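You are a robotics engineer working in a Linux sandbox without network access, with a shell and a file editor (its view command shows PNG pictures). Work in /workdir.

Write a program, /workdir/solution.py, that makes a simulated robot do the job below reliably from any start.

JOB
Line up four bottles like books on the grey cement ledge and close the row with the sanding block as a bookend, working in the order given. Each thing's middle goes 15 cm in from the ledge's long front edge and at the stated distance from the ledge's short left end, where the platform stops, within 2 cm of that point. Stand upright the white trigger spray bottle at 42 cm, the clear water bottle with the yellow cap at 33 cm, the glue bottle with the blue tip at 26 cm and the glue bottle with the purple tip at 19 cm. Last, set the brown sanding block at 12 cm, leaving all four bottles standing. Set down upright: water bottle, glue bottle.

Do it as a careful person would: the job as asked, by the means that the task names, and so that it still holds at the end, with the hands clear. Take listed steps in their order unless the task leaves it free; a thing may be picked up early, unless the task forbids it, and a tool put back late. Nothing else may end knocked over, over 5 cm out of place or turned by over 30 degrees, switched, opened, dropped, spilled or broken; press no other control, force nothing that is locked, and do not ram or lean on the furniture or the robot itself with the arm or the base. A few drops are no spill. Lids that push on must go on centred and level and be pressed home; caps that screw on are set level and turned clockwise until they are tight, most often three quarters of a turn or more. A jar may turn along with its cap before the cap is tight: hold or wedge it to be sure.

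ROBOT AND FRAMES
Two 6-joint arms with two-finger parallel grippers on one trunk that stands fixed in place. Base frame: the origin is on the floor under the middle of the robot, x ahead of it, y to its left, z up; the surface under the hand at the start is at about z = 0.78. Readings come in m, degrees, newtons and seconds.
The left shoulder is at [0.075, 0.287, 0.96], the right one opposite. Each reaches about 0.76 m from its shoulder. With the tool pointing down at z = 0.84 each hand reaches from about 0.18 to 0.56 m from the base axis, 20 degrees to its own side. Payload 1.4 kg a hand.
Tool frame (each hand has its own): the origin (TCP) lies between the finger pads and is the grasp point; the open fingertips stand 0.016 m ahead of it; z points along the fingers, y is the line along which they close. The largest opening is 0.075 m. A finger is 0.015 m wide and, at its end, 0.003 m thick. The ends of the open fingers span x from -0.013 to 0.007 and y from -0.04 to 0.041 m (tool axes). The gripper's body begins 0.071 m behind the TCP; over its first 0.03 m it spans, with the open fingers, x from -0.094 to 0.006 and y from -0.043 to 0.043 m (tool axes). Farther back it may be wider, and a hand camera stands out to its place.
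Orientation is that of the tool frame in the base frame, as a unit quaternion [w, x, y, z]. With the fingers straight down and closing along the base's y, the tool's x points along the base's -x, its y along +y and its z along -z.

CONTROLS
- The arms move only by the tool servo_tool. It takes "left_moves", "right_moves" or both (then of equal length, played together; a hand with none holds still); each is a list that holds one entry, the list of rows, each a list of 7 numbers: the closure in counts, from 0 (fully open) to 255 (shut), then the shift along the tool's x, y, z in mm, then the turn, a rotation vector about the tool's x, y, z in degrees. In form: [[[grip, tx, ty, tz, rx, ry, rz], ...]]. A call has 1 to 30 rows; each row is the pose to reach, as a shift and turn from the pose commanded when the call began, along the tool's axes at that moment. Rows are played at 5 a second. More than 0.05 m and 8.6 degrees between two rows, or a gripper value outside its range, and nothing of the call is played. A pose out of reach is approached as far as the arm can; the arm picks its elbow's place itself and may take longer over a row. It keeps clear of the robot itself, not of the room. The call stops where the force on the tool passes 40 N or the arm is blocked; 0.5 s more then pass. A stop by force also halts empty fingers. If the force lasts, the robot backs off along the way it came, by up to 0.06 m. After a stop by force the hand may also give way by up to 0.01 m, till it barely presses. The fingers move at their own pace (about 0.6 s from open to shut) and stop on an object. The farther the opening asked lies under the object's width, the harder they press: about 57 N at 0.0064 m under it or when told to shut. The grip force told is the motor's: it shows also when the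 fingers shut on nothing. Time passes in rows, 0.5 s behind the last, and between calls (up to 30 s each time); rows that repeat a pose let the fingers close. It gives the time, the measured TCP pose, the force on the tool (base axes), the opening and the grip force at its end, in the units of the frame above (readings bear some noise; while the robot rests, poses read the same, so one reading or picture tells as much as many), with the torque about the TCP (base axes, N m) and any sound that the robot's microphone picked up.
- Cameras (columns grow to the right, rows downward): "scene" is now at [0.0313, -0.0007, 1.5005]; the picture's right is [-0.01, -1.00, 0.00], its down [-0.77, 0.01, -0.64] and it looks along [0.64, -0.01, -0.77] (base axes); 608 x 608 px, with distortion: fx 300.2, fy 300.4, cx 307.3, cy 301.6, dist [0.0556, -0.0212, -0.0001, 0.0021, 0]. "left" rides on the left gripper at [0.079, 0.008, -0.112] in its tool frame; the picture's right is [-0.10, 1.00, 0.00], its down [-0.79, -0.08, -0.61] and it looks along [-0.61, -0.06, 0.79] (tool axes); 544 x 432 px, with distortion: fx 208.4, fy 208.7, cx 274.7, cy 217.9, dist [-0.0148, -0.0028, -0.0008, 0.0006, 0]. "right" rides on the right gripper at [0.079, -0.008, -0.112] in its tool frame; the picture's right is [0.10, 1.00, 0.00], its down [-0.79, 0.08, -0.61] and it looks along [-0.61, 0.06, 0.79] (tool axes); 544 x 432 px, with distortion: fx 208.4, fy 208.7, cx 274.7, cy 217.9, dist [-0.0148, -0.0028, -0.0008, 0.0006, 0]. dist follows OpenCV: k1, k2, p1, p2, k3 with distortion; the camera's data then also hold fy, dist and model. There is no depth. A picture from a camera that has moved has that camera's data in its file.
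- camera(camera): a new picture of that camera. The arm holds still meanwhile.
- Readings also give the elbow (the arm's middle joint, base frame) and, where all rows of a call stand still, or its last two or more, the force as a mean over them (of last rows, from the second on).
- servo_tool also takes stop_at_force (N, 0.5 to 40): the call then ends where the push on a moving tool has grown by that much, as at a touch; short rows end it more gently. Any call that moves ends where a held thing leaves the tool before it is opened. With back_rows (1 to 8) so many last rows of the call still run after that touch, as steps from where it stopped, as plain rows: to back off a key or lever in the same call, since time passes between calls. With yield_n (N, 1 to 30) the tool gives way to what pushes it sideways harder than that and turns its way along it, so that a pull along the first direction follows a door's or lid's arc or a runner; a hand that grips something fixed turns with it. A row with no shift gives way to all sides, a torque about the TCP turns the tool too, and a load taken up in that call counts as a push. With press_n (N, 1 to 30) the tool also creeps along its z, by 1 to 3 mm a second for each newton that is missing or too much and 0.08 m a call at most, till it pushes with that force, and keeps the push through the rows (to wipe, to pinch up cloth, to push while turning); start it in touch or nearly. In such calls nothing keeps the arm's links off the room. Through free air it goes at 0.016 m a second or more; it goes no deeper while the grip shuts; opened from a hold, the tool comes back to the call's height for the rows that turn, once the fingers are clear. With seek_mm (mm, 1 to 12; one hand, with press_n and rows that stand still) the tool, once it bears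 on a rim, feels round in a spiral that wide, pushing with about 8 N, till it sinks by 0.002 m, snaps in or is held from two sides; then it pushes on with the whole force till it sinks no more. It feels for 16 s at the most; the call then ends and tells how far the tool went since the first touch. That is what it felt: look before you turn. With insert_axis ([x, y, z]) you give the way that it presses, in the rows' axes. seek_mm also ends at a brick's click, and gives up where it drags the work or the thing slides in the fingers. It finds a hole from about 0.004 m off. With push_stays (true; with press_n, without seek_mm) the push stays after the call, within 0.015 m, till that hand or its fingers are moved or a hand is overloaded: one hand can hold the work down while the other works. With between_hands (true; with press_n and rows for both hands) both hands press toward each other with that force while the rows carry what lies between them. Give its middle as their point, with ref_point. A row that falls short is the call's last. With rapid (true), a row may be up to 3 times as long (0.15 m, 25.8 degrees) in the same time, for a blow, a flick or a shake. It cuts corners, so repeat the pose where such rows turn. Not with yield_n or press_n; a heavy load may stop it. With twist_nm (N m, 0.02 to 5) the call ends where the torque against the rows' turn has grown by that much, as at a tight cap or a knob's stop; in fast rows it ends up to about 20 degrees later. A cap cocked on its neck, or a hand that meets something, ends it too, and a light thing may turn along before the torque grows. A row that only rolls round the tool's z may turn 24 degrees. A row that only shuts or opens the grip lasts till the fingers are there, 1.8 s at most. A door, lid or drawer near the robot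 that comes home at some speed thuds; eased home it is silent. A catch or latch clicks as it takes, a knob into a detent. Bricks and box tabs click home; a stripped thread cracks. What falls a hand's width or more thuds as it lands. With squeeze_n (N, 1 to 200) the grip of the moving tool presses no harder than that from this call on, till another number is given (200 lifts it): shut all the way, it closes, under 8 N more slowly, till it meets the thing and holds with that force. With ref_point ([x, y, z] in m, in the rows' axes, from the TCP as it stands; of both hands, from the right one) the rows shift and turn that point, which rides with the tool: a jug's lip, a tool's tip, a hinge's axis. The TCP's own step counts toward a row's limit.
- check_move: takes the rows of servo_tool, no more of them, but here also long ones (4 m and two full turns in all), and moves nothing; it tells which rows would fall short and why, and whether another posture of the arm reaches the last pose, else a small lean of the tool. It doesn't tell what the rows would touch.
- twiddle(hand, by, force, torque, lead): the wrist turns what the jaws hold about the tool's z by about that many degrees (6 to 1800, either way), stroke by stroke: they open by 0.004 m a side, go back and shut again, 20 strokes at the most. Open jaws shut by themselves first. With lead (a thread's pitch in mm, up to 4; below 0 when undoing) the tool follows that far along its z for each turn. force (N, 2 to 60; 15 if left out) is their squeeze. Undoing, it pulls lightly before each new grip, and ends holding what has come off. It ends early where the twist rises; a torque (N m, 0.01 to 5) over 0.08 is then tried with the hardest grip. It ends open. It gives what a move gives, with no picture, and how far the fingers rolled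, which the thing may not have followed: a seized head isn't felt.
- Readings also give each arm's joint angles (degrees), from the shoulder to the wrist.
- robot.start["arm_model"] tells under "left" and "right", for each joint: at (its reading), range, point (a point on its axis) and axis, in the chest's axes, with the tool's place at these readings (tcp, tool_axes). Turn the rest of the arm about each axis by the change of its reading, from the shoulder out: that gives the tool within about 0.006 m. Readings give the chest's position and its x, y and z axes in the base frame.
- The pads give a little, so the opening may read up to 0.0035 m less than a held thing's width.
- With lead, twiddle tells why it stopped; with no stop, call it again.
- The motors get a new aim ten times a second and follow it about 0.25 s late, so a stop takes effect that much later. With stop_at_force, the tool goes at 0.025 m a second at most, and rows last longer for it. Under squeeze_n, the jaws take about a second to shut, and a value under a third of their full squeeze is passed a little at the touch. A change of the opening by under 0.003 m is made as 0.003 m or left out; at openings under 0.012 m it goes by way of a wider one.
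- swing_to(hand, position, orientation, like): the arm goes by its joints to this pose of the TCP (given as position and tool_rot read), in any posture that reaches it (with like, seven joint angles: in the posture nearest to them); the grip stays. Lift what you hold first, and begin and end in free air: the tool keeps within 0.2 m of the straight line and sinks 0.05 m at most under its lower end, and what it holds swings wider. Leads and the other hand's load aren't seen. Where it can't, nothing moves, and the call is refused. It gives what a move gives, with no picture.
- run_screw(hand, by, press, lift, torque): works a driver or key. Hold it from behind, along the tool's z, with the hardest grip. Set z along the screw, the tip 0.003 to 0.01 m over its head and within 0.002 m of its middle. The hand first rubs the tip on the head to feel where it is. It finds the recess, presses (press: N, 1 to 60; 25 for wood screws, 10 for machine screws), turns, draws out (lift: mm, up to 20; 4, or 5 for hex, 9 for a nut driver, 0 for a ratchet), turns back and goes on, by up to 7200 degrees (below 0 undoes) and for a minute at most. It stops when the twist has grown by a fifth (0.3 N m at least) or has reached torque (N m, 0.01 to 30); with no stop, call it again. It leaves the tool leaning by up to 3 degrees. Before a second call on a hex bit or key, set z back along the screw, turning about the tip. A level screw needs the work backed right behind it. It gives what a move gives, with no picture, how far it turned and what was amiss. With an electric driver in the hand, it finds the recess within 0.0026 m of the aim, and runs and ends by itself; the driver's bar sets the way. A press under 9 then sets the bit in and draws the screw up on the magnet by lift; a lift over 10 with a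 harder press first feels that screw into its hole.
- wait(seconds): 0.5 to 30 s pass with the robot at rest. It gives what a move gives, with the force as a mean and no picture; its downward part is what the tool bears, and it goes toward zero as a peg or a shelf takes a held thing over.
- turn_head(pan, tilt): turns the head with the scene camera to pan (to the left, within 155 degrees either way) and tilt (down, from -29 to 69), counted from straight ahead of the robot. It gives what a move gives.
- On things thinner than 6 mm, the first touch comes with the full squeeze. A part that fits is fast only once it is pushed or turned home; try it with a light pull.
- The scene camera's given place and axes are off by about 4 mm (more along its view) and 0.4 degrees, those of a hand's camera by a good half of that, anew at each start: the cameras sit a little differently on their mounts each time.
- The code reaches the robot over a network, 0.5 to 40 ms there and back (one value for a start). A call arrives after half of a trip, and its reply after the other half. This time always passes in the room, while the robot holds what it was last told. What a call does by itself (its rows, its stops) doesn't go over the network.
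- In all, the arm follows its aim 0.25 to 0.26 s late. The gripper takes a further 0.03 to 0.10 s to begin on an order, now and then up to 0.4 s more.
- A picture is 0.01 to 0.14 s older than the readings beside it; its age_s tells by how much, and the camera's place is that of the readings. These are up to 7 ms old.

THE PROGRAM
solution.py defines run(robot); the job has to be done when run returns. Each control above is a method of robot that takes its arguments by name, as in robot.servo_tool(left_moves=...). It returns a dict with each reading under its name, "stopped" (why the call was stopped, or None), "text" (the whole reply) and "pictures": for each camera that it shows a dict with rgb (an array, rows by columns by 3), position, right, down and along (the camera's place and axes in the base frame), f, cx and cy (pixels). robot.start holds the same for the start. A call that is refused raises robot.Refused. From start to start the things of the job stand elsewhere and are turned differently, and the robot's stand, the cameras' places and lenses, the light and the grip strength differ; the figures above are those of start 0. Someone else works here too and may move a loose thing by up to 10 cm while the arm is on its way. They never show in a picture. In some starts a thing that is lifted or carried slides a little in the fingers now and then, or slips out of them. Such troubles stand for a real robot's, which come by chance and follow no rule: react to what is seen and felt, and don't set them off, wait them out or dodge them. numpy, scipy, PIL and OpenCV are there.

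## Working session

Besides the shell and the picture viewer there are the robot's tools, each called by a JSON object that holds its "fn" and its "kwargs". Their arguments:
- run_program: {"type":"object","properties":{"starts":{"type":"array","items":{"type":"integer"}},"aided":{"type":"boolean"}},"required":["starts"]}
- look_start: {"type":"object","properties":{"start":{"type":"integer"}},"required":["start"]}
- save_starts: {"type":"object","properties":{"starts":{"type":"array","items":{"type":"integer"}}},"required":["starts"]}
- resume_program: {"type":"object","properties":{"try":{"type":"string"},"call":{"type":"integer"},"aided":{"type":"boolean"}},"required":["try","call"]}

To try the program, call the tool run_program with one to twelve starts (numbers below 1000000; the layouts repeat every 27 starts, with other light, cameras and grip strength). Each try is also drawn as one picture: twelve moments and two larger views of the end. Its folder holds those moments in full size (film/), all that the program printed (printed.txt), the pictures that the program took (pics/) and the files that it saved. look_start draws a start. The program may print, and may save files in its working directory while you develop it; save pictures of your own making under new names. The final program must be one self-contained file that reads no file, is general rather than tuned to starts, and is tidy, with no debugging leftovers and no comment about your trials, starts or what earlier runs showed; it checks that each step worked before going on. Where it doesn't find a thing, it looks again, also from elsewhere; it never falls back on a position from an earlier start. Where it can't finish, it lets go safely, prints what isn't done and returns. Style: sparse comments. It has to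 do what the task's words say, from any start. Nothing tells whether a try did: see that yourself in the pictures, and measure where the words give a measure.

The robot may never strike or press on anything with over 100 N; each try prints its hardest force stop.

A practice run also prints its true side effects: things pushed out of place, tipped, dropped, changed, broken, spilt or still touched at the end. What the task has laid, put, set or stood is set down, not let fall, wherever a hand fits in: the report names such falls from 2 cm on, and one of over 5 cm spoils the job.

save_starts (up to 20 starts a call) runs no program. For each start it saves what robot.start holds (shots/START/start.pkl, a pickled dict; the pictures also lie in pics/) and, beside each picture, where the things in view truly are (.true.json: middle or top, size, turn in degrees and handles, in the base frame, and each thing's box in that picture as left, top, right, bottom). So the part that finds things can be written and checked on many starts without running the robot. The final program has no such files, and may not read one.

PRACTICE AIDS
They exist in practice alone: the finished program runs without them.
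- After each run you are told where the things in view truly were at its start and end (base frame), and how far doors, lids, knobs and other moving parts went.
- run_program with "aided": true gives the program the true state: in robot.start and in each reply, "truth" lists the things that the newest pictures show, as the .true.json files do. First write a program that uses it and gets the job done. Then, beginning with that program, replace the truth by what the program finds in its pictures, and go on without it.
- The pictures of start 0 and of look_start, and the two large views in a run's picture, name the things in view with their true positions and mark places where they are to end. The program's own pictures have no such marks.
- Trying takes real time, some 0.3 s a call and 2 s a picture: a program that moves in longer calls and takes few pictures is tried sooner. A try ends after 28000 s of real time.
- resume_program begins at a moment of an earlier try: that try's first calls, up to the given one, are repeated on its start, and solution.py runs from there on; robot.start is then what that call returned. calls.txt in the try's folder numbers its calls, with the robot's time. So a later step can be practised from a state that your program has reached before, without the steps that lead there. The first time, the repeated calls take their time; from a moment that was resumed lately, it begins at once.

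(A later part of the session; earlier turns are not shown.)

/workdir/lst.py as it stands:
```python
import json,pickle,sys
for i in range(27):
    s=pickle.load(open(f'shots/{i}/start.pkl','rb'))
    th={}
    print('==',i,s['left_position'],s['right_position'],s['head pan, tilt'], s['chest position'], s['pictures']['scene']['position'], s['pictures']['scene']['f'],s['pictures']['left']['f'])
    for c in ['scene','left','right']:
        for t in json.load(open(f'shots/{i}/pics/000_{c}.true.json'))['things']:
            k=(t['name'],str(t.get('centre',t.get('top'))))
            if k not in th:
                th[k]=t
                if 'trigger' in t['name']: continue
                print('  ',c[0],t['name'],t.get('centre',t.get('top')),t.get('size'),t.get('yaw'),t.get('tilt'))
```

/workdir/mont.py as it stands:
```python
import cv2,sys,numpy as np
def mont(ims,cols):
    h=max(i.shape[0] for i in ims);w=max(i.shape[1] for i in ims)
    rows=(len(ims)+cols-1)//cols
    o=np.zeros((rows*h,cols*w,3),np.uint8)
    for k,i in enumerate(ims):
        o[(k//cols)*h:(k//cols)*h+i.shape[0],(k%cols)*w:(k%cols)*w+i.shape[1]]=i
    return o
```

View /workdir/v/a.png

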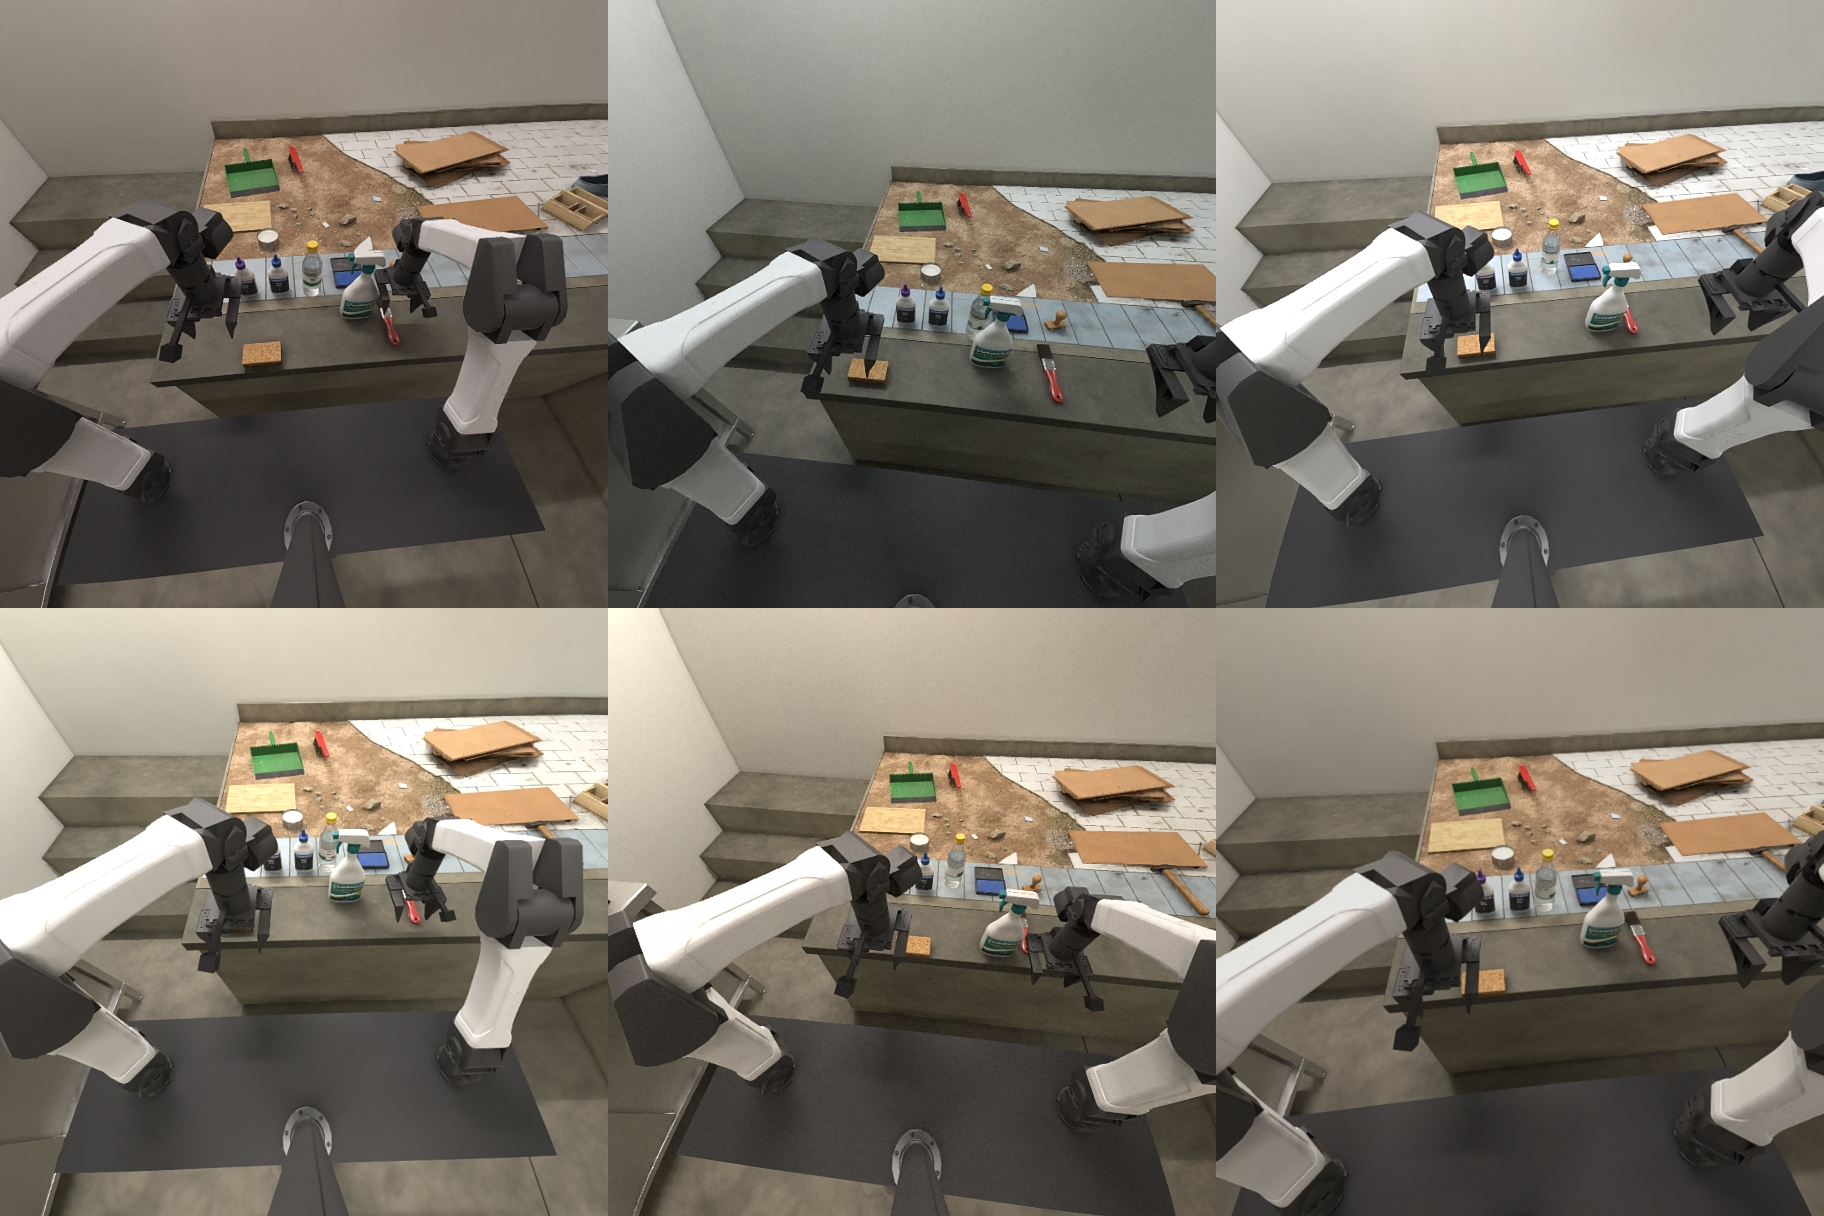

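View /workdir/v/b.png

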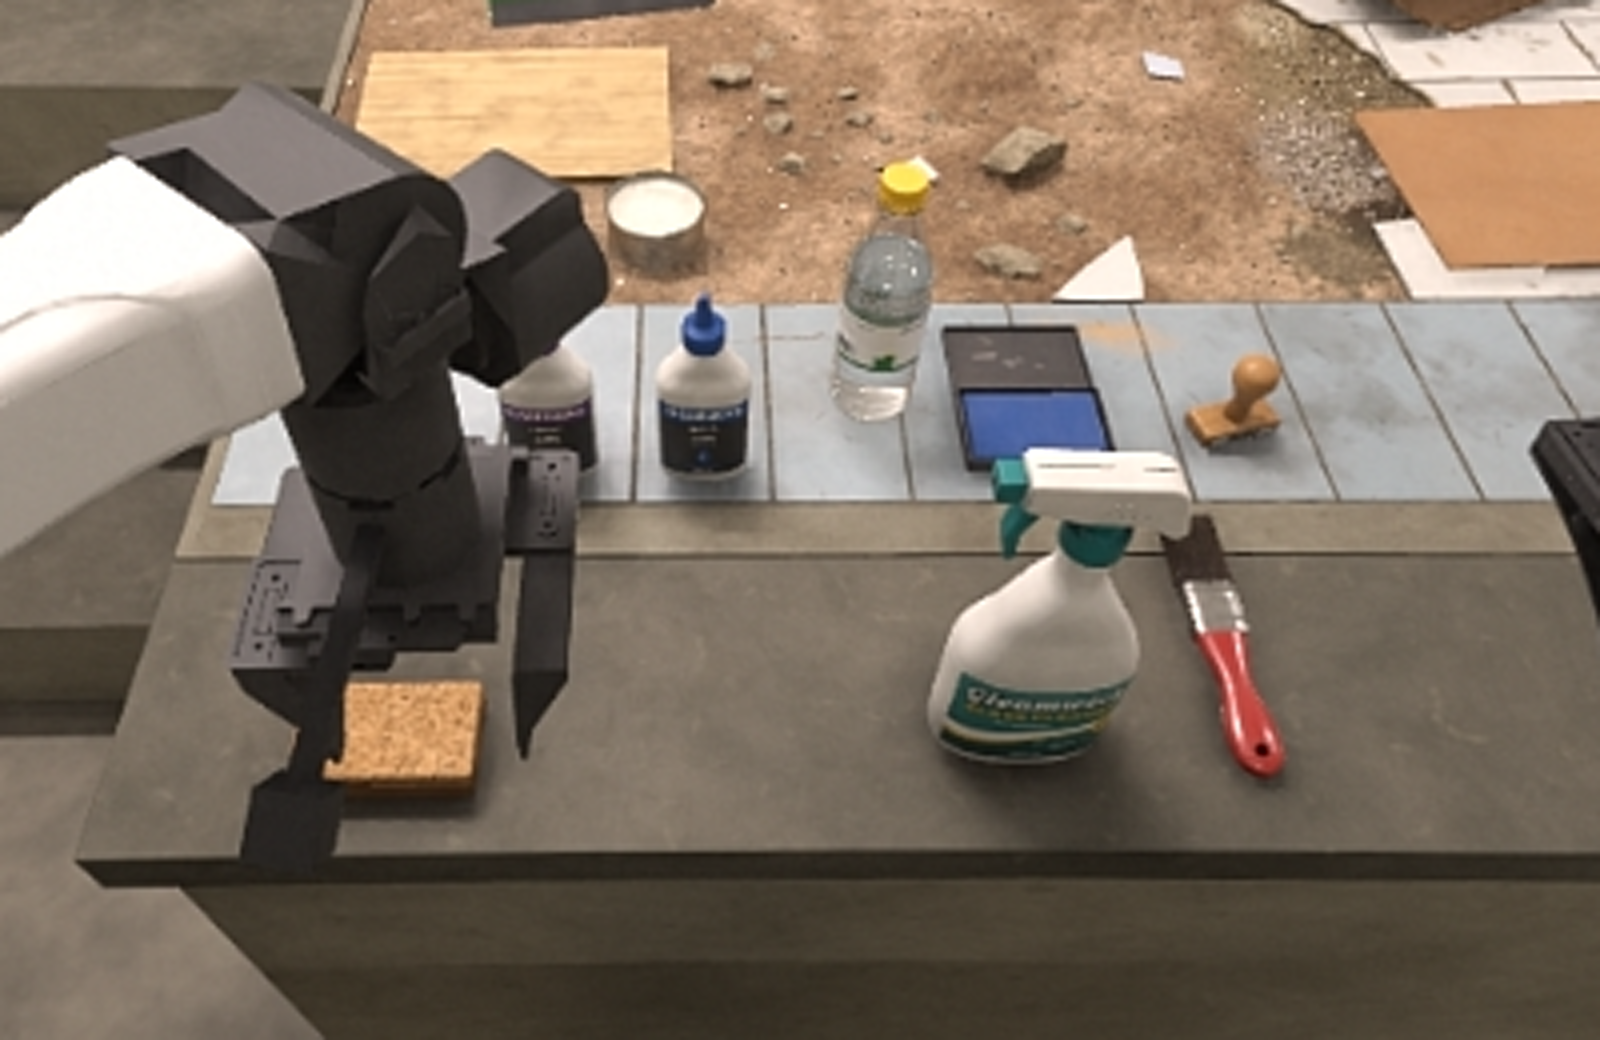

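```bash
cd /workdir; mkdir -p parts; cat > parts/kin.py <<'E'
import numpy as np
from scipy.spatial.transform import Rotation as Rot
BASE = {'left': np.array([0.06, 0.3, 0.96]), 'right': np.array([0.06, -0.3, 0.96])}
SHOULDER, UPPER, FORE, FORE_BEND, LINK = 0.02, 0.264, 0.2523, np.radians(13.76), 0.074
WRIST = np.array([-0.0442, 0.0, -0.1665])

def ik(hand, p, R):
    w = p + R @ WRIST - BASE[hand]
    a = np.arctan2(w[..., 1], w[..., 0])
    c, s = np.cos(a), np.sin(a)
    z, y = R[..., :, 2], R[..., :, 1]
    zr, zs = z[..., 0] * c + z[..., 1] * s, -z[..., 0] * s + z[..., 1] * c
    t = np.arctan2(zr, z[..., 2])
    t = np.where(t < -np.pi / 2, t + 2 * np.pi, t)
    side = np.arcsin(np.clip(zs, -1, 1))
    r = np.hypot(w[..., 0], w[..., 1]) - SHOULDER - LINK * np.sin(t)
    h = w[..., 2] - LINK * np.cos(t)
    d = np.hypot(r, h)
    bend = np.arccos(np.clip((d * d - UPPER ** 2 - FORE ** 2) / (2 * UPPER * FORE), -1, 1))
    j2 = np.arctan2(r, h) - np.arctan2(FORE * np.sin(bend), UPPER + FORE * np.cos(bend))
    j3 = bend + FORE_BEND
    n = np.stack([np.cos(t) * c, np.cos(t) * s, -np.sin(t)], -1)
    roll = np.arctan2((n * y).sum(-1), (n * R[..., :, 0]).sum(-1))
    return np.degrees(np.stack([a, j2, j3, t - j2 - j3, side, roll], -1)), d
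E
cat > t1.py <<'E'
import pickle,sys
sys.path.insert(0,'parts')
from kin import *
for i in [0,1,6,15,23]:
    s=pickle.load(open(f'shots/{i}/start.pkl','rb'))
    for h in ['left','right']:
        q=s[h+'_tool_rot'];R=Rot.from_quat([*q[1:],q[0]]).as_matrix()
        print(h,np.round(ik(h,np.array(s[h+'_position']),R)[0],1),s[h+'_joint angles'])
        m=s['arm_model'][h]
        print('   ',np.array(m['tool_axes'])@(np.array(m['point'][6])-m['tcp']), np.array(m['tool_axes'])@(np.array(m['point'][4])-m['tcp']),np.array(m['tool_axes'])@(np.array(m['point'][5])-m['tcp']))
E
python3 t1.py
```

```text
left [-39.5   8.2  85.1  86.5   0.3  39.4] [39.5, 8.2, 0.0, 85.2, 86.5, 90.2, 39.4]
    [-4.4030240e-02 -1.1860000e-05 -1.3099219e-01] [-4.4154880e-02  1.7335000e-04 -2.4029411e-01] [-0.07454048 -0.02510623 -0.16628959]
right [-29.    5.9  88.5  85.7  -0.4  28.9] [-29.0, 5.8, 0.0, 88.5, 85.7, 90.4, -29.0]
    [-4.3937140e-02 -7.5170000e-05 -1.3099459e-01] [-0.04376701 -0.00046518 -0.24029696] [-0.07849858 -0.0191415  -0.16634174]
left [-25.7   7.5  86.   86.5   0.4  25.9] [25.7, 7.5, 0.0, 86.1, 86.5, 90.3, 25.9]
    [-4.3960460e-02 -1.8790000e-05 -1.3101584e-01] [-0.04417848  0.00037143 -0.24031692] [-0.07958089 -0.01723141 -0.16633806]
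right [ 0.3 26.6 93.1 59.9 -0.5  0.2] [0.3, 26.6, 0.0, 93.2, 59.8, 90.4, -0.3]
    [-4.4048350e-02  9.5000000e-07 -1.3102791e-01] [-0.04405079 -0.00043574 -0.24033447] [-0.08347607 -0.00020965 -0.16637579]
left [-38.4   5.6  88.2  86.    0.5  38.3] [38.4, 5.6, 0.0, 88.2, 86.0, 90.4, 38.3]
    [-4.4033010e-02  7.4900000e-06 -1.3099651e-01] [-0.04430917  0.0003659  -0.24030048] [-0.07501646 -0.02450392 -0.16628228]
right [  0.2   7.9 118.3  53.5  -0.5   0.2] [0.1, 8.0, 0.0, 118.3, 53.5, 90.4, -0.3]
    [-4.4028360e-02 -4.1080000e-05 -1.3106464e-01] [-0.04397993 -0.00051356 -0.24026809] [-0.08344448 -0.00017145 -0.16633779]
left [-38.4   5.6  88.2  86.1  -0.5  38.1] [38.4, 5.6, 0.0, 88.3, 86.1, 89.5, 38.2]
    [-4.4047940e-02  2.6640000e-05 -1.3099862e-01] [-0.04358798 -0.00051497 -0.2403009 ] [-0.07507216 -0.02445264 -0.16634767]
right [ 0.3 52.4 51.  76.7 -0.3  0.3] [0.3, 52.3, 0.0, 51.2, 76.6, 90.4, -0.3]
    [-4.3999400e-02  5.0540000e-05 -1.3097423e-01] [-0.04402654 -0.00041825 -0.24027575] [-0.08354304 -0.00016875 -0.16633607]
left [-22.5   1.5  92.5  85.9  -0.5  22.1] [22.4, 1.4, 0.0, 92.7, 85.8, 89.5, 22.2]
    [-4.3912340e-02  5.5210000e-05 -1.3097044e-01] [-0.043658   -0.00059614 -0.24027291] [-0.0805279  -0.01489173 -0.16629292]
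right [ 0.3 26.7 93.3 59.5 -0.3  0.2] [0.3, 26.8, 0.0, 93.3, 59.6, 90.3, -0.3]
    [-4.3933330e-02  6.4510000e-05 -1.3103364e-01] [-0.04392294 -0.00035356 -0.24033852] [-0.0834559  -0.00017534 -0.16628746]
```

```bash
cd /workdir; cat > parts/devmove.py <<'E'
import pickle, os, time
def quat_to_R(q):
    return Rot.from_quat([q[1], q[2], q[3], q[0]]).as_matrix()
def tool_R(heading, pitch, roll=0):
    down = np.diag([-1.0, 1.0, -1.0])
    return Rot.from_euler('ZY', [heading, -pitch], degrees=True).as_matrix() @ down @ Rot.from_euler('z', roll, degrees=True).as_matrix()
class Dev:
    def __init__(s, robot):
        s.r = robot; s.last = robot.start; s.log=[]
        s.cmd = {h: s.pose(h) for h in BASE}
        s.grip = {h: 0 for h in BASE}
    def pose(s, h):
        return np.array(s.last[h + '_position']), quat_to_R(s.last[h + '_tool_rot'])
    def note(s, tag, r):
        s.last = {**s.last, **r}
        s.log.append((tag, r, dict(s.cmd)))
        return r
    def go(s, h, p, R=None, grip=None, step=0.03, hold=1, **kw):
        p0, R0 = s.cmd[h]
        R = R0 if R is None else R
        p = np.array(p, float)
        if grip is not None: s.grip[h] = grip
        d = R0.T @ (p - p0); rv = Rot.from_matrix(R0.T @ R).as_rotvec(degrees=True)
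        n = int(max(1, np.ceil(np.linalg.norm(d) / step), np.ceil(np.linalg.norm(rv) / 7)))
        n = min(n, 30-hold)
        rows = [[s.grip[h], *(d * 1000 * min(k, n) / n), *(rv * min(k, n) / n)] for k in range(1, n + 1 + hold)]
        rows = [[float(x) for x in r] for r in rows]
        r = getattr(s.r, 'servo_tool')(**{h + '_moves': [rows]}, **kw)
        s.cmd[h] = (p, R)
        s.note('go', r)
        pm, Rm = s.pose(h)
        print(f"t={r['time_s']:.1f} {h} to {p.round(3)} err {((pm - p) * 1000).round(1)} rot {Rot.from_matrix(Rm @ R.T).as_rotvec(degrees=True).round(1)} F {r[h+'_force']} w {r[h+'_grip_width']} gf {r[h+'_finger_force']} stop {r['stopped']} pics {list(r.get('pictures', {}))}")
        return r
    def cam(s, c, tag=''):
        return s.note('cam' + tag, s.r.camera(camera=c))
    def save(s):
        pickle.dump(s.log, open('log.pkl', 'wb'))
E
cat > exp1.py <<'E'
def run(robot):
    print(os.getcwd(), os.listdir('.'), os.path.exists('/workdir/lst.py'), os.cpu_count())
    d = Dev(robot)
    t=time.time(); a=np.random.rand(3000,3000); b=np.sqrt(a*a+1).sum(); print('cpu', time.time()-t)
    r = d.go('left', [0.2, 0.48, 1.1], tool_R(30, 20))
    print(r['text']); print(r.keys())
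    d.go('right', [0.2, -0.52, 1.1], tool_R(-30, 20))
    r = d.note('head', robot.turn_head(pan=0, tilt=55)); print(r['text'], r.keys())
    r = d.cam('scene'); print(r['text'], r.keys())
    print(robot.check_move(left_moves=[[[0,0,0,500,0,0,0]]]))
    d.go('left', [0.4, 0.2, 1.05], tool_R(0, 45))
    d.cam('left'); d.cam('scene')
    d.go('left', [0.46, 0.05, 0.95], tool_R(0, 45))
    d.cam('left'); d.cam('scene')
    d.go('left', [0.50, 0.10, 0.93], tool_R(0, 60))
    d.cam('left'); d.cam('scene')
    d.go('left', [0.35, 0.0, 0.95], tool_R(-60, 60))
    d.cam('left'); d.cam('scene')
    d.go('left', [0.35, 0.1, 1.2], tool_R(-30, 60))
    d.go('right', [0.35, -0.1, 1.22], tool_R(60, 60))
    d.cam('left'); d.cam('right'); d.cam('scene')
    d.go('left', [0.4, 0.15, 1.2], tool_R(0, 90))
    d.cam('right'); d.cam('scene')
    d.go('left', [0.4, 0.15, 1.2], tool_R(0, 90), grip=255, hold=4)
    d.cam('right'); d.cam('scene'); d.cam('left')
    d.save()
E
cat parts/kin.py parts/devmove.py exp1.py > solution.py
```

```text
(no output)
```

{"fn": "run_program", "kwargs": {"starts": [0], "aided": true}}

```text
start 0: the program ran to its end; ended at 22 s after 29 calls; force stops 0; side effects: none; picture: runs/003_start0/film.png
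truly, at the start (base frame, m): spray bottle middle [0.371, -0.202, 0.915], turned -90.0 degrees; cement end top [0.51, 0.08, 0.78], turned -90.0 degrees; water bottle middle [0.646, -0.141, 0.886], turned 89.0 degrees; glue bottle middle [0.58, -0.01, 0.867], turned -90.0 degrees; glue bottle middle [0.58, 0.1, 0.867], turned -90.0 degrees; sanding block middle [0.356, 0.185, 0.795], turned -90.0 degrees; spray bottle trigger middle [0.371, -0.165, 1.005], turned to -0.0 degrees (shut 0.0, open 20.0); paint brush middle [0.43, -0.35, 0.788], turned 0.0 degrees; rubber stamp middle [0.61, -0.41, 0.819], turned -75.0 degrees
truly, at the end (base frame, m): spray bottle middle [0.379, -0.198, 0.915], turned -114.0 degrees; water bottle middle [0.646, -0.141, 0.886], turned 89.0 degrees; glue bottle middle [0.58, -0.01, 0.867], turned -90.0 degrees; glue bottle middle [0.58, 0.1, 0.867], turned -90.0 degrees; spray bottle trigger middle [0.394, -0.164, 1.005], turned to -0.0 degrees (shut 0.0, open 20.0); lid middle [0.646, -0.141, 0.99], turned 89.0 degrees; paint brush middle [0.43, -0.35, 0.788], turned 0.0 degrees
truly, parts that move: spray bottle trigger turns from 0 (shut) to 20 (open) degrees: -0 at the start, -0 to -0 on the way, -0 at the end
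m reaches the last pose)", 'left hand would fall short': "row 1 (row 1: the arm would meet the robot's body; short by 0.207 m and 0.0 degrees; another posture of the arm reaches the last pose)", 'truth': [{'name': 'spray bottle', 'centre': [0.371, -0.202, 0.915], 'size': [0.111, 0.058, 0.27], 'yaw': -90.0, 'tilt': 0, 'foot_top_z': [0.78, 1.05]}, {'name': 'cement end', 'top': [0.51, 0.08, 0.78], 'size': [0.48, 0.38], 'yaw': -90.0}, {'name': 'water bottle', 'centre': [0.646, -0.141, 0.886], 'size': [0.064, 0.064, 0.213], 'yaw': 89.0, 'tilt': 0, 'foot_top_z': [0.78, 0.993]}, {'name': 'glue bottle', 'centre': [0.58, -0.01, 0.867], 'size': [0.066, 0.042, 0.175], 'yaw': -90.0, 'tilt': 0, 'foot_top_z': [0.78, 0.955]}, {'name': 'glue bottle', 'centre': [0.58, 0.1, 0.867], 'size': [0.066, 0.042, 0.175], 'yaw': -90.0, 'tilt': 0, 'foot_top_z': [0.78, 0.955]}, {'name': 'sanding block', 'centre': [0.356, 0.185, 0.795], 'size': [0.11, 0.062, 0.03], 'yaw': -90.0, 'tilt': 0, 'foot_top_z': [0.78, 0.81]}, {'name': 'spray bottle trigger', 'centre': [0.371, -0.165, 1.005], 'handles': [[0.371, -0.158, 1.0]], 'moves': 'turns', 'axis': [-1.0, 0.0, 0.0], 'pivot': [0.371, -0.169, 1.028], 'now': -0.0, 'shut_open': [0.0, 20.0]}, {'name': 'paint brush', 'centre': [0.43, -0.35, 0.788], 'size': [0.185, 0.035, 0.017], 'yaw': 0.0, 'tilt': 0, 'foot_top_z': [0.78, 0.797], 'handles': [[0.375, -0.35, 0.788]]}], 'pictures': {}}
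t=8.0 left to [0.4  0.2  1.05] err [ -87.7 -311.8  -62.3] rot [ -3.9  13.6 -20.5] F [1.2, -1.9, 1.6] w 0.075 gf 0.0 stop None pics []
t=9.8 left to [0.46 0.05 0.95] err [-156.3 -280.   -25.4] rot [ -4.   11.9 -20. ] F [-0.7, 3.1, 0.5] w 0.075 gf 0.0 stop None pics []
t=11.2 left to [0.5  0.1  0.93] err [-164.5 -300.1  -61.8] rot [ -2.1  15.2 -21.3] F [2.1, -7.6, -0.4] w 0.075 gf 0.1 stop None pics []
t=13.9 left to [0.35 0.   0.95] err [-168.9 -240.9  -15.1] rot [ -3.1  13.5 -20. ] F [1.2, -4.6, -0.7] w 0.075 gf 0.0 stop None pics []
t=16.5 left to [0.35 0.1  1.2 ] err [ -81.7 -243.7  -22.6] rot [ -3.9  12.9 -21.1] F [-3.6, 7.5, -8.4] w 0.075 gf 0.1 stop None pics []
t=17.4 right to [ 0.35 -0.1   1.22] err [-135.8 -388.1 -110.7] rot [-10.6  38.9 -79.3] F [-0.5, -0.9, 2.2] w 0.075 gf 0.0 stop None pics []
t=19.7 left to [0.4  0.15 1.2 ] err [ -64.3 -265.5  -44.2] rot [ -3.4  13.6 -20.6] F [2.2, -2.9, 3.1] w 0.075 gf 0.1 stop None pics []
t=21.7 left to [0.4  0.15 1.2 ] err [ -64.7 -265.5  -45. ] rot [ -3.3  13.6 -20.8] F [1.7, -3.6, 1.3] w 0.0 gf 44.0 stop None pics []
```

```bash
cd /workdir; ls runs/003_start0 runs/003_start0/*/; cut -c1-900 runs/003_start0/printed.txt | head -90; cat runs/003_start0/calls.txt | cut -c1-200
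```

```text
runs/003_start0:
calls.txt
film
film.png
log.pkl
pics
printed.txt
solution.py

runs/003_start0/film/:
00_0s.png
01_5s.png
02_8s.png
03_8s.png
04_10s.png
05_11s.png
06_14s.png
07_18s.png
08_20s.png
09_20s.png
10_22s.png
11_22s.png

runs/003_start0/pics/:
000_left.json
000_left.png
000_right.json
000_right.png
000_scene.json
000_scene.png
004_scene.json
004_scene.png
007_left.json
007_left.png
008_scene.json
008_scene.png
010_left.json
010_left.png
011_scene.json
011_scene.png
013_left.json
013_left.png
014_scene.json
014_scene.png
016_left.json
016_left.png
017_scene.json
017_scene.png
020_left.json
020_left.png
021_right.json
021_right.png
022_scene.json
022_scene.png
024_right.json
024_right.png
025_scene.json
025_scene.png
027_right.json
027_right.png
028_scene.json
028_scene.png
029_left.json
029_left.png
/workdir/runs/003_start0 ['.link', 'solution.py', 'printed.txt', 'pics'] True 2
cpu 0.23308372497558594
t=1.8 left to [0.2  0.48 1.1 ] err [  38.8 -260.6  -52.8] rot [ -3.9  13.  -20.8] F [1.7, -0.9, 2.0] w 0.075 gf 0.0 stop None pics []
time_s: 1.8
left_position: [0.2388, 0.2194, 1.0472]
left_tool_rot: [0.056, -0.078, 0.995, 0.01]
left_force: [1.7, -0.9, 2.0]
left_moment: [-0.04, -0.02, 0.03]
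left_grip_width: 0.075
left_finger_force: 0.0
left_joint angles: [21.2, -11.0, 0.0, 98.2, 87.5, 93.9, 30.0]
left_elbow: [0.0318, 0.311, 1.219]
left hand out of reach, approached as far as the arm can: row 5 (row 5: joint 4 at its end (1 is at the shoulder); short by 0.03 m and 3.0 degrees)
right_position: [0.2739, -0.4444, 1.0236]
right_tool_rot: [-0.002, 0.0, 1.0, -0.003]
right_force: [0.2, 0.9, 0.2]
right_moment: [-0.02, 0.02, -0.05]
right_grip_width: 0.075
right_finger_force: 0.1
right_joint angles: [-29.0, 5.8, 0.0, 88.5, 85.7, 90.4, -29.0]
right_elbow: [0.1011, -0.3229, 1.2231]
left joints allow a turn about the tool's z of: [90.0, -30.0]
chest position: [0.0, 0.0001, 0.96]
chest axes: [[1.0, 0.0, 0.0], [0.0, 1.0, 0.0], [0.0, 0.0, 1.0]]
head pan, tilt: [-0.5, 50.6]
dict_keys(['stopped', 'text', 'time_s', 'left_position', 'left_tool_rot', 'left_force', 'left_moment', 'left_grip_width', 'left_finger_force', 'left_joint angles', 'left_elbow', 'left hand out of reach, approached as far as the arm can', 'right_position', 'right_tool_rot', 'right_force', 'right_moment', 'right_grip_width', 'right_finger_force', 'right_joint angles', 'right_elbow', "left joints allow a turn about the tool's z of", 'chest position', 'chest axes', 'head pan, tilt', 'truth', 'pictures'])
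t=3.7 right to [ 0.2  -0.52  1.1 ] err [ 0.6 -1.2 -3.5] rot [0.4 0.7 0.3] F [0.0, -0.2, -1.5] w 0.075 gf 0.0 stop None pics []
time_s: 4.8
left_position: [0.2388, 0.2194, 1.0472]
left_tool_rot: [0.056, -0.078, 0.995, 0.01]
left_force: [2.0, -1.1, 1.5]
left_moment: [-0.04, -0.04, 0.04]
left_grip_width: 0.075
left_finger_force: 0.0
left_joint angles: [21.2, -11.0, 0.0, 98.2, 87.5, 93.9, 30.0]
left_elbow: [0.0318, 0.311, 1.219]
right_position: [0.2007, -0.5212, 1.0966]
right_tool_rot: [0.161, 0.253, 0.953, -0.043]
right_force: [-0.2, 0.4, -1.4]
right_moment: [0.0, 0.0, 0.0]
right_grip_width: 0.075
right_finger_force: 0.0
right_joint angles: [-58.9, -3.3, 0.0, 79.9, 86.6, 80.8, -27.8]
right_elbow: [0.062, -0.3041, 1.2239]
chest position: [0.0, 0.0001, 0.96]
chest axes: [[1.0, 0.0, 0.0], [0.0, 1.0, 0.0], [0.0, 0.0, 1.0]]
head pan, tilt: [0.0, 55.1] dict_keys(['stopped', 'text', 'time_s', 'left_position', 'left_tool_rot', 'left_force', 'left_moment', 'left_grip_width', 'left_finger_force', 'left_joint angles', 'left_elbow', 'right_position', 'right_tool_rot', 'right_force', 'right_moment', 'right_grip_width', 'right_finger_force', 'right_joint angles', 'right_elbow', 'chest position', 'chest axes', 'head pan, tilt', 'truth', 'pictures'])
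taken dict_keys(['stopped', 'text', 'taken', 'truth', 'pictures'])
{'stopped': None, 'text': "left hand would fall short: row 1 (row 1: the arm would meet the robot's body; short by 0.207 m and 0.0 degrees; another posture of the arm reaches the last pose)", 'left hand would fall short': "row 1 (row 1: the arm would meet the robot's body; short by 0.207 m and 0.0 degrees; another posture of the arm reaches the last pose)", 'truth': [{'name': 'spray bottle', 'centre': [0.371, -0.202, 0.915], 'size': [0.111, 0.058, 0.27], 'yaw': -90.0, 'tilt': 0, 'foot_top_z': [0.78, 1.05]}, {'name': 'cement end', 'top': [0.51, 0.08, 0.78], 'size': [0.48, 0.38], 'yaw': -90.0}, {'name': 'water bottle', 'centre': [0.646, -0.141, 0.886], 'size': [0.064, 0.064, 0.213], 'yaw': 89.0, 'tilt': 0, 'foot_top_z': [0.78, 0.993]}, {'name': 'glue bottle', 'centre': [0.58, -0.01, 0.867], 'size': [0.066, 0.042, 0.175], 'yaw': -90.0, 'tilt': 0, 'foot_top_z': [0.78, 0.955]}, {'name': 'glue
t=8.0 left to [0.4  0.2  1.05] err [ -87.7 -311.8  -62.3] rot [ -3.9  13.6 -20.5] F [1.2, -1.9, 1.6] w 0.075 gf 0.0 stop None pics []
t=9.8 left to [0.46 0.05 0.95] err [-156.3 -280.   -25.4] rot [ -4.   11.9 -20. ] F [-0.7, 3.1, 0.5] w 0.075 gf 0.0 stop None pics []
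t=11.2 left to [0.5  0.1  0.93] err [-164.5 -300.1  -61.8] rot [ -2.1  15.2 -21.3] F [2.1, -7.6, -0.4] w 0.075 gf 0.1 stop None pics []
t=13.9 left to [0.35 0.   0.95] err [-168.9 -240.9  -15.1] rot [ -3.1  13.5 -20. ] F [1.2, -4.6, -0.7] w 0.075 gf 0.0 stop None pics []
t=16.5 left to [0.35 0.1  1.2 ] err [ -81.7 -243.7  -22.6] rot [ -3.9  12.9 -21.1] F [-3.6, 7.5, -8.4] w 0.075 gf 0.1 stop None pics []
t=17.4 right to [ 0.35 -0.1   1.22] err [-135.8 -388.1 -110.7] rot [-10.6  38.9 -79.3] F [-0.5, -0.9, 2.2] w 0.075 gf 0.0 stop None pics []
t=19.7 left to [0.4  0.15 1.2 ] err [ -64.3 -265.5  -44.2] rot [ -3.4  13.6 -20.6] F [2.2, -2.9, 3.1] w 0.075 gf 0.1 stop None pics []
t=21.7 left to [0.4  0.15 1.2 ] err [ -64.7 -265.5  -45. ] rot [ -3.3  13.6 -20.8] F [1.7, -3.6, 1.3] w 0.0 gf 44.0 stop None pics []
1 1.8 s servo_tool
2 3.7 s servo_tool
3 4.8 s turn_head
4 4.8 s camera
5 4.9 s check_move
6 8.0 s servo_tool
7 8.0 s camera
8 8.1 s camera
9 9.8 s servo_tool
10 9.9 s camera
11 9.9 s camera
12 11.2 s servo_tool
13 11.3 s camera
14 11.3 s camera
15 13.9 s servo_tool
16 13.9 s camera
17 13.9 s camera
18 16.5 s servo_tool
19 17.4 s servo_tool
20 17.4 s camera
21 17.5 s camera
22 17.5 s camera
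23 19.7 s servo_tool
24 19.7 s camera
25 19.7 s camera
26 21.7 s servo_tool
27 21.7 s camera
28 21.7 s camera
29 21.8 s camera
```

View /workdir/runs/003_start0/film.png

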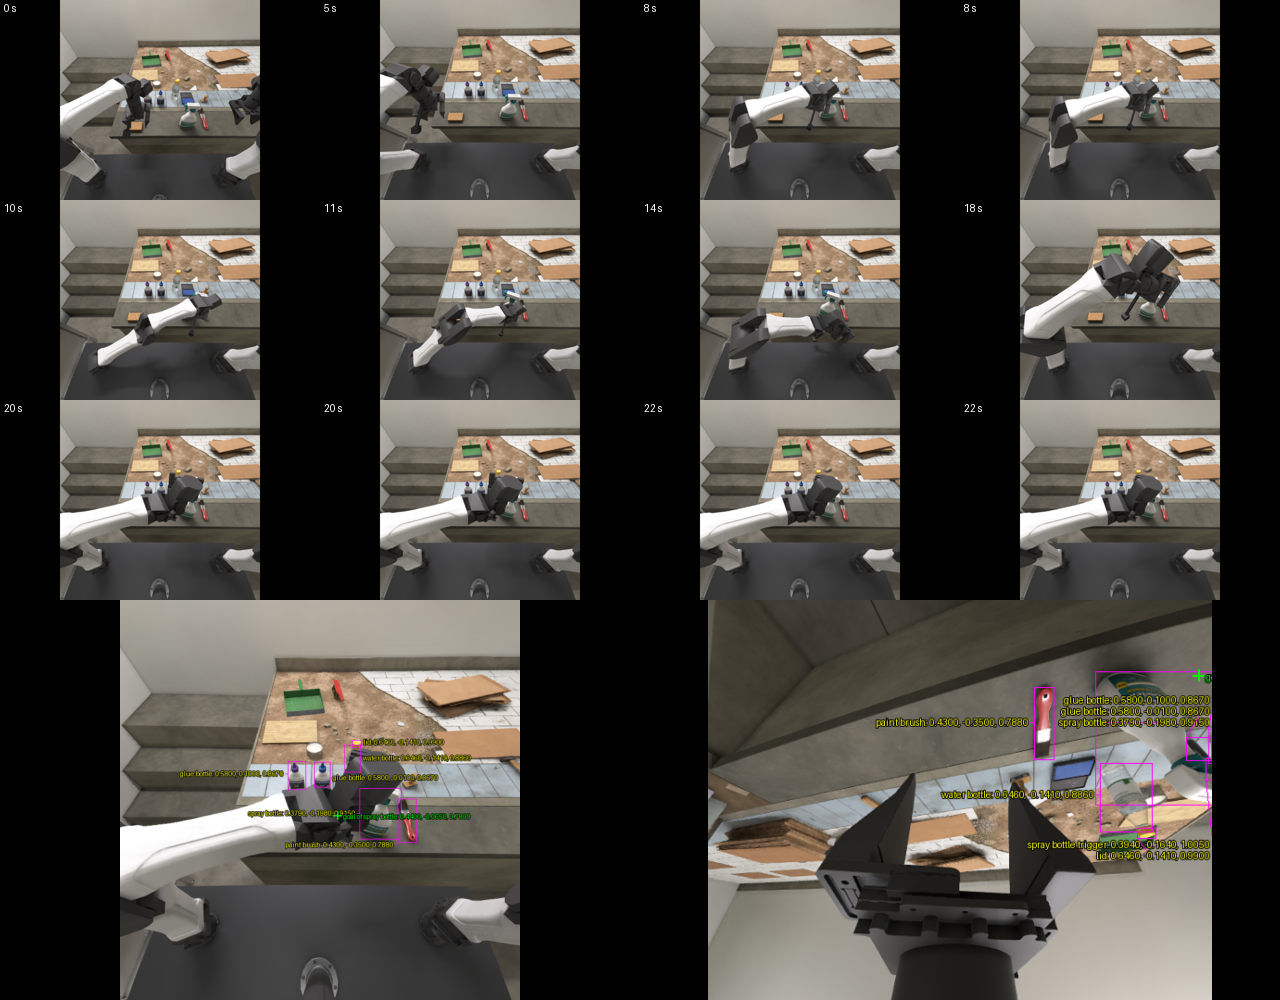

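```bash
cd /workdir; cat >> parts/kin.py <<'E'

LOW = np.array([-140.0, -85.0, 30.0, -86.0, -85.0, -115.0])
HIGH = np.array([140.0, 115.0, 170.0, 86.0, 85.0, 115.0])

def fk(hand, q):
    a, j2, j3, j4, side, roll = np.radians(np.moveaxis(np.asarray(q, float), -1, 0))
    c, s, o = np.cos(a), np.sin(a), np.zeros_like(a)
    def way(t):
        return np.stack([np.sin(t) * c, np.sin(t) * s, np.cos(t) + o], -1)
    t = j2 + j3 + j4
    shoulder = BASE[hand] + SHOULDER * way(np.pi / 2)
    elbow = shoulder + UPPER * way(j2)
    knee = elbow + FORE * way(j2 + j3 - FORE_BEND)
    wrist = knee + LINK * way(t)
    n = way(t + np.pi / 2)
    z = way(t) * np.cos(side)[..., None] + np.stack([-s, c, o], -1) * np.sin(side)[..., None]
    m = np.cross(z, n)
    x = n * np.cos(roll)[..., None] - m * np.sin(roll)[..., None]
    R = np.stack([x, np.cross(z, x), z], -1)
    return wrist - R @ WRIST, R, (elbow, knee, wrist)
E
cat > t1.py <<'E'
import pickle,sys
sys.path.insert(0,'parts')
from kin import *
for i in [0,6]:
    s=pickle.load(open(f'shots/{i}/start.pkl','rb'))
    for h in ['left','right']:
        q=s[h+'_tool_rot'];R=Rot.from_quat([*q[1:],q[0]]).as_matrix()
        q=ik(h,np.array(s[h+'_position']),R)[0]
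        p2,R2,l=fk(h,q);print(p2-s[h+'_position'],np.abs(R2-R).max(),l[0],s[h+'_elbow'])
q=np.random.uniform([-80,-20,40,-80,-70,-100],[80,60,120,80,70,100],(1000,6))
p,R,_=fk('left',q); e=np.abs(ik('left',p,R)[0]-q).max(1); print((e>1e-6).sum(), q[e>1e-6][:3])
E
python3 t1.py
python3 - <<'E'
s=open('/workdir/parts/devmove.py').read()
a=s.index("    def go(");b=s.index("    def cam(")
s=s[:a]+'''    def go(s, h, p, R=None, grip=None, step=0.03, hold=1, joint=True, **kw):
        p0, R0 = s.cmd[h]
        R = R0 if R is None else R
        p = np.array(p, float)
        if grip is not None: s.grip[h] = grip
        q0, q1 = ik(h, p0, R0)[0], ik(h, p, R)[0]
        assert (q1 > LOW).all() and (q1 < HIGH+2).all(), q1
        for n in range(1, 60):
            t = np.linspace(0, 1, n + 1)[:, None]
            if joint:
                P, RR, _ = fk(h, q0 + (q1 - q0) * t)
            else:
                P = p0 + (p - p0) * t; RR = R0 @ Rot.from_rotvec(Rot.from_matrix(R0.T @ R).as_rotvec() * t).as_matrix()
            r_ = Rot.from_matrix(RR)
            if np.linalg.norm(np.diff(P, axis=0), axis=1).max() <= step and (r_[:-1].inv() * r_[1:]).magnitude().max() < np.radians(7): break
        P = list(P[1:]) + [p] * hold; RR = list(RR[1:]) + [R] * hold
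        for i in range(0, len(P), 30):
            p0, R0 = s.cmd[h]
            rows = [[float(x) for x in (s.grip[h], *(R0.T @ (a - p0) * 1000), *Rot.from_matrix(R0.T @ b).as_rotvec(degrees=True))] for a, b in zip(P[i:i+30], RR[i:i+30])]
            r = s.r.servo_tool(**{h + '_moves': [rows]}, **kw)
            s.cmd[h] = (P[i:i+30][-1], RR[i:i+30][-1])
            s.note('go', r)
            short = [k + str(r[k]) for k in r if 'reach' in k]
            if short or r['stopped']:
                print('SHORT', short, r['stopped']); s.cmd[h] = s.pose(h); break
        pm, Rm = s.pose(h)
        print(f"t={r['time_s']:.1f} {h} to {p.round(3)} err {((pm - p) * 1000).round(1)} rot {Rot.from_matrix(Rm @ R.T).as_rotvec(degrees=True).round(1)} F {r[h+'_force']} M {r[h+'_moment']} w {r[h+'_grip_width']} gf {r[h+'_finger_force']}")
        return r
'''+s[b:]
open('/workdir/parts/devmove.py','w').write(s)
E
cat > exp1.py <<'E'
def run(robot):
    d = Dev(robot)
    try:
        d.go('left', [0.25, 0.5, 1.1], tool_R(40, 35))
        d.go('right', [0.25, -0.52, 1.1], tool_R(-40, 35))
        r = d.note('head', robot.turn_head(pan=0, tilt=55))
        r = d.cam('scene')
        d.go('left', [0.4, 0.2, 1.05], tool_R(0, 45))
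        d.cam('left'); d.cam('scene')
        d.go('left', [0.46, 0.05, 0.95], tool_R(0, 45))
        d.cam('left'); d.cam('scene')
        d.go('left', [0.50, 0.10, 0.93], tool_R(0, 60))
        d.cam('left'); d.cam('scene')
        d.go('left', [0.37, -0.02, 0.97], tool_R(-80, 60))
        d.cam('left'); d.cam('scene')
        d.go('left', [0.4, 0.1, 1.2], tool_R(-30, 60))
        d.go('right', [0.35, -0.35, 1.25], tool_R(0, 60))
        d.go('right', [0.35, -0.1, 1.22], tool_R(60, 60))
        d.cam('left'); d.cam('right'); d.cam('scene')
        d.go('left', [0.45, 0.15, 1.2], tool_R(0, 90))
        d.cam('right'); d.cam('scene')
        d.go('left', [0.45, 0.15, 1.2], tool_R(0, 90), grip=255, hold=4)
        d.cam('right'); d.cam('scene'); d.cam('left')
    finally:
        d.save()
E
cat parts/kin.py parts/devmove.py exp1.py > solution.py
```

```text
[-5.55111512e-17  2.77555756e-17  0.00000000e+00] 3.3306690738754696e-16 [0.10457492 0.26323403 1.22128258] [0.1048, 0.2631, 1.2208]
[-1.11022302e-16  5.55111512e-17 -2.22044605e-16] 3.452099717193846e-16 [ 0.10109005 -0.32280985  1.22261604] [0.1011, -0.3229, 1.2231]
[-1.38777878e-16  1.52655666e-16 -2.22044605e-16] 5.100087019371813e-16 [0.09589831 0.27155174 1.22273592] [0.0958, 0.271, 1.2231]
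[1.11022302e-16 0.00000000e+00 2.22044605e-16] 3.3306690738754696e-16 [ 0.116499   -0.29984486  1.22146473] [0.117, -0.2999, 1.2211]
7 [[-69.06770458 -17.74029346  56.35172363 -76.90731159 -37.17957363
   19.4170291 ]
 [ 19.27351798 -18.54281127  45.1669278  -31.05093494  28.79588193
   28.23399953]
 [-51.71552965 -16.65141502  43.56084256 -41.73768905  29.20666132
  -93.8911318 ]]
```

{"fn": "run_program", "kwargs": {"starts": [0], "aided": true}}

```text
start 0: the program ran to its end; ended at 30 s after 29 calls; force stops 0; side effects: none; picture: runs/004_start0/film.png
truly, at the start (base frame, m): spray bottle middle [0.371, -0.202, 0.915], turned -90.0 degrees; cement end top [0.51, 0.08, 0.78], turned -90.0 degrees; water bottle middle [0.646, -0.141, 0.886], turned 89.0 degrees; glue bottle middle [0.58, -0.01, 0.867], turned -90.0 degrees; glue bottle middle [0.58, 0.1, 0.867], turned -90.0 degrees; sanding block middle [0.356, 0.185, 0.795], turned -90.0 degrees; spray bottle trigger middle [0.371, -0.165, 1.005], turned to -0.0 degrees (shut 0.0, open 20.0); paint brush middle [0.43, -0.35, 0.788], turned 0.0 degrees; rubber stamp middle [0.61, -0.41, 0.819], turned -75.0 degrees
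truly, at the end (base frame, m): spray bottle middle [0.371, -0.202, 0.915], turned -90.0 degrees; cement end top [0.51, 0.08, 0.78], turned -90.0 degrees; water bottle middle [0.646, -0.141, 0.886], turned 89.0 degrees; glue bottle middle [0.58, -0.01, 0.867], turned -90.0 degrees; glue bottle middle [0.58, 0.1, 0.867], turned -90.0 degrees; sanding block middle [0.356, 0.185, 0.795], turned -90.0 degrees; spray bottle trigger middle [0.371, -0.165, 1.005], turned to -0.0 degrees (shut 0.0, open 20.0); lid middle [0.646, -0.141, 0.99], turned 89.0 degrees
truly, parts that move: spray bottle trigger turns from 0 (shut) to 20 (open) degrees: -0 at the start, -0 to -0 on the way, -0 at the end
t=4.0 left to [0.25 0.5  1.1 ] err [ 0.4  0.1 -0.3] rot [-0.2  0.4  0.4] F [2.1, 1.5, 3.1] M [-0.03, 0.06, 0.05] w 0.075 gf 0.0
t=6.3 right to [ 0.25 -0.52  1.1 ] err [-0.2  0.2 -0.5] rot [-0.1  0.5  0.5] F [1.6, -1.4, 2.4] M [0.01, 0.03, 0.01] w 0.075 gf 0.0
t=11.0 left to [0.4  0.2  1.05] err [-1.1  0.5  3.9] rot [-0.2 -0.  -0.1] F [-0.1, 0.8, 1.7] M [0.02, 0.06, -0.05] w 0.075 gf 0.0
t=13.2 left to [0.46 0.05 0.95] err [-3.5  3.8  1.3] rot [-0.   0.7 -0.3] F [-4.1, 4.0, -1.7] M [0.01, 0.05, -0.08] w 0.075 gf 0.0
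t=14.6 left to [0.5  0.1  0.93] err [-1.6 -2.6 -3.7] rot [-0.1  0.8 -0.2] F [3.1, -2.5, -0.7] M [-0.04, 0.05, 0.0] w 0.075 gf 0.1
t=17.8 left to [ 0.37 -0.02  0.97] err [ 1.   2.  -6.5] rot [0.6 1.  0.6] F [-0.6, 0.4, -2.7] M [-0.02, -0.03, 0.05] w 0.075 gf 0.1
t=20.6 left to [0.4 0.1 1.2] err [ 1.1 -3.6 -5. ] rot [ 0.3  0.5 -0.9] F [-0.1, -0.9, -2.6] M [-0.05, -0.05, -0.02] w 0.075 gf 0.1
t=23.2 right to [ 0.35 -0.35  1.25] err [ 2.3 -1.2 -3.6] rot [ 0.   0.7 -0.3] F [-1.1, -1.0, -2.7] M [-0.05, 0.01, 0.02] w 0.075 gf 0.0
t=25.9 right to [ 0.35 -0.1   1.22] err [-1.8 -1.4 -1.1] rot [-0.2  0.4 -0.5] F [-1.4, -0.4, -3.2] M [-0.03, 0.02, -0.03] w 0.075 gf 0.1
t=28.2 left to [0.45 0.15 1.2 ] err [ 1.7  0.7 -1.5] rot [ 0.2  0.6 -0.2] F [3.4, -1.1, 0.5] M [-0.01, -0.03, -0.01] w 0.075 gf 0.1
t=30.2 left to [0.45 0.15 1.2 ] err [ 1.   0.6 -2.4] rot [ 0.2  0.6 -0.2] F [2.1, -0.6, 2.5] M [0.0, 0.06, -0.03] w 0.0 gf 44.1
```

```bash
cd /workdir; ls runs/004_start0/pics | grep png | tr '\n' ' '; python3 -c "
from mont import *
import glob
f=sorted(glob.glob('runs/004_start0/pics/*_left.png')+glob.glob('runs/004_start0/pics/*_right.png'))[2:]
print(f)
cv2.imwrite('v/a.png',mont([cv2.imread(x) for x in f],3))
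f=sorted(glob.glob('runs/004_start0/pics/*_scene.png'))[1:]
cv2.imwrite('v/b.png',mont([cv2.imread(x)[60:440] for x in f],3))
"
```

```text
000_left.png 000_right.png 000_scene.png 005_scene.png 007_left.png 008_scene.png 010_left.png 011_scene.png 013_left.png 014_scene.png 016_left.png 017_scene.png 022_left.png 023_right.png 024_scene.png 026_right.png 027_scene.png 029_right.png 030_scene.png 031_left.png ['runs/004_start0/pics/007_left.png', 'runs/004_start0/pics/010_left.png', 'runs/004_start0/pics/013_left.png', 'runs/004_start0/pics/016_left.png', 'runs/004_start0/pics/022_left.png', 'runs/004_start0/pics/023_right.png', 'runs/004_start0/pics/026_right.png', 'runs/004_start0/pics/029_right.png', 'runs/004_start0/pics/031_left.png']
```

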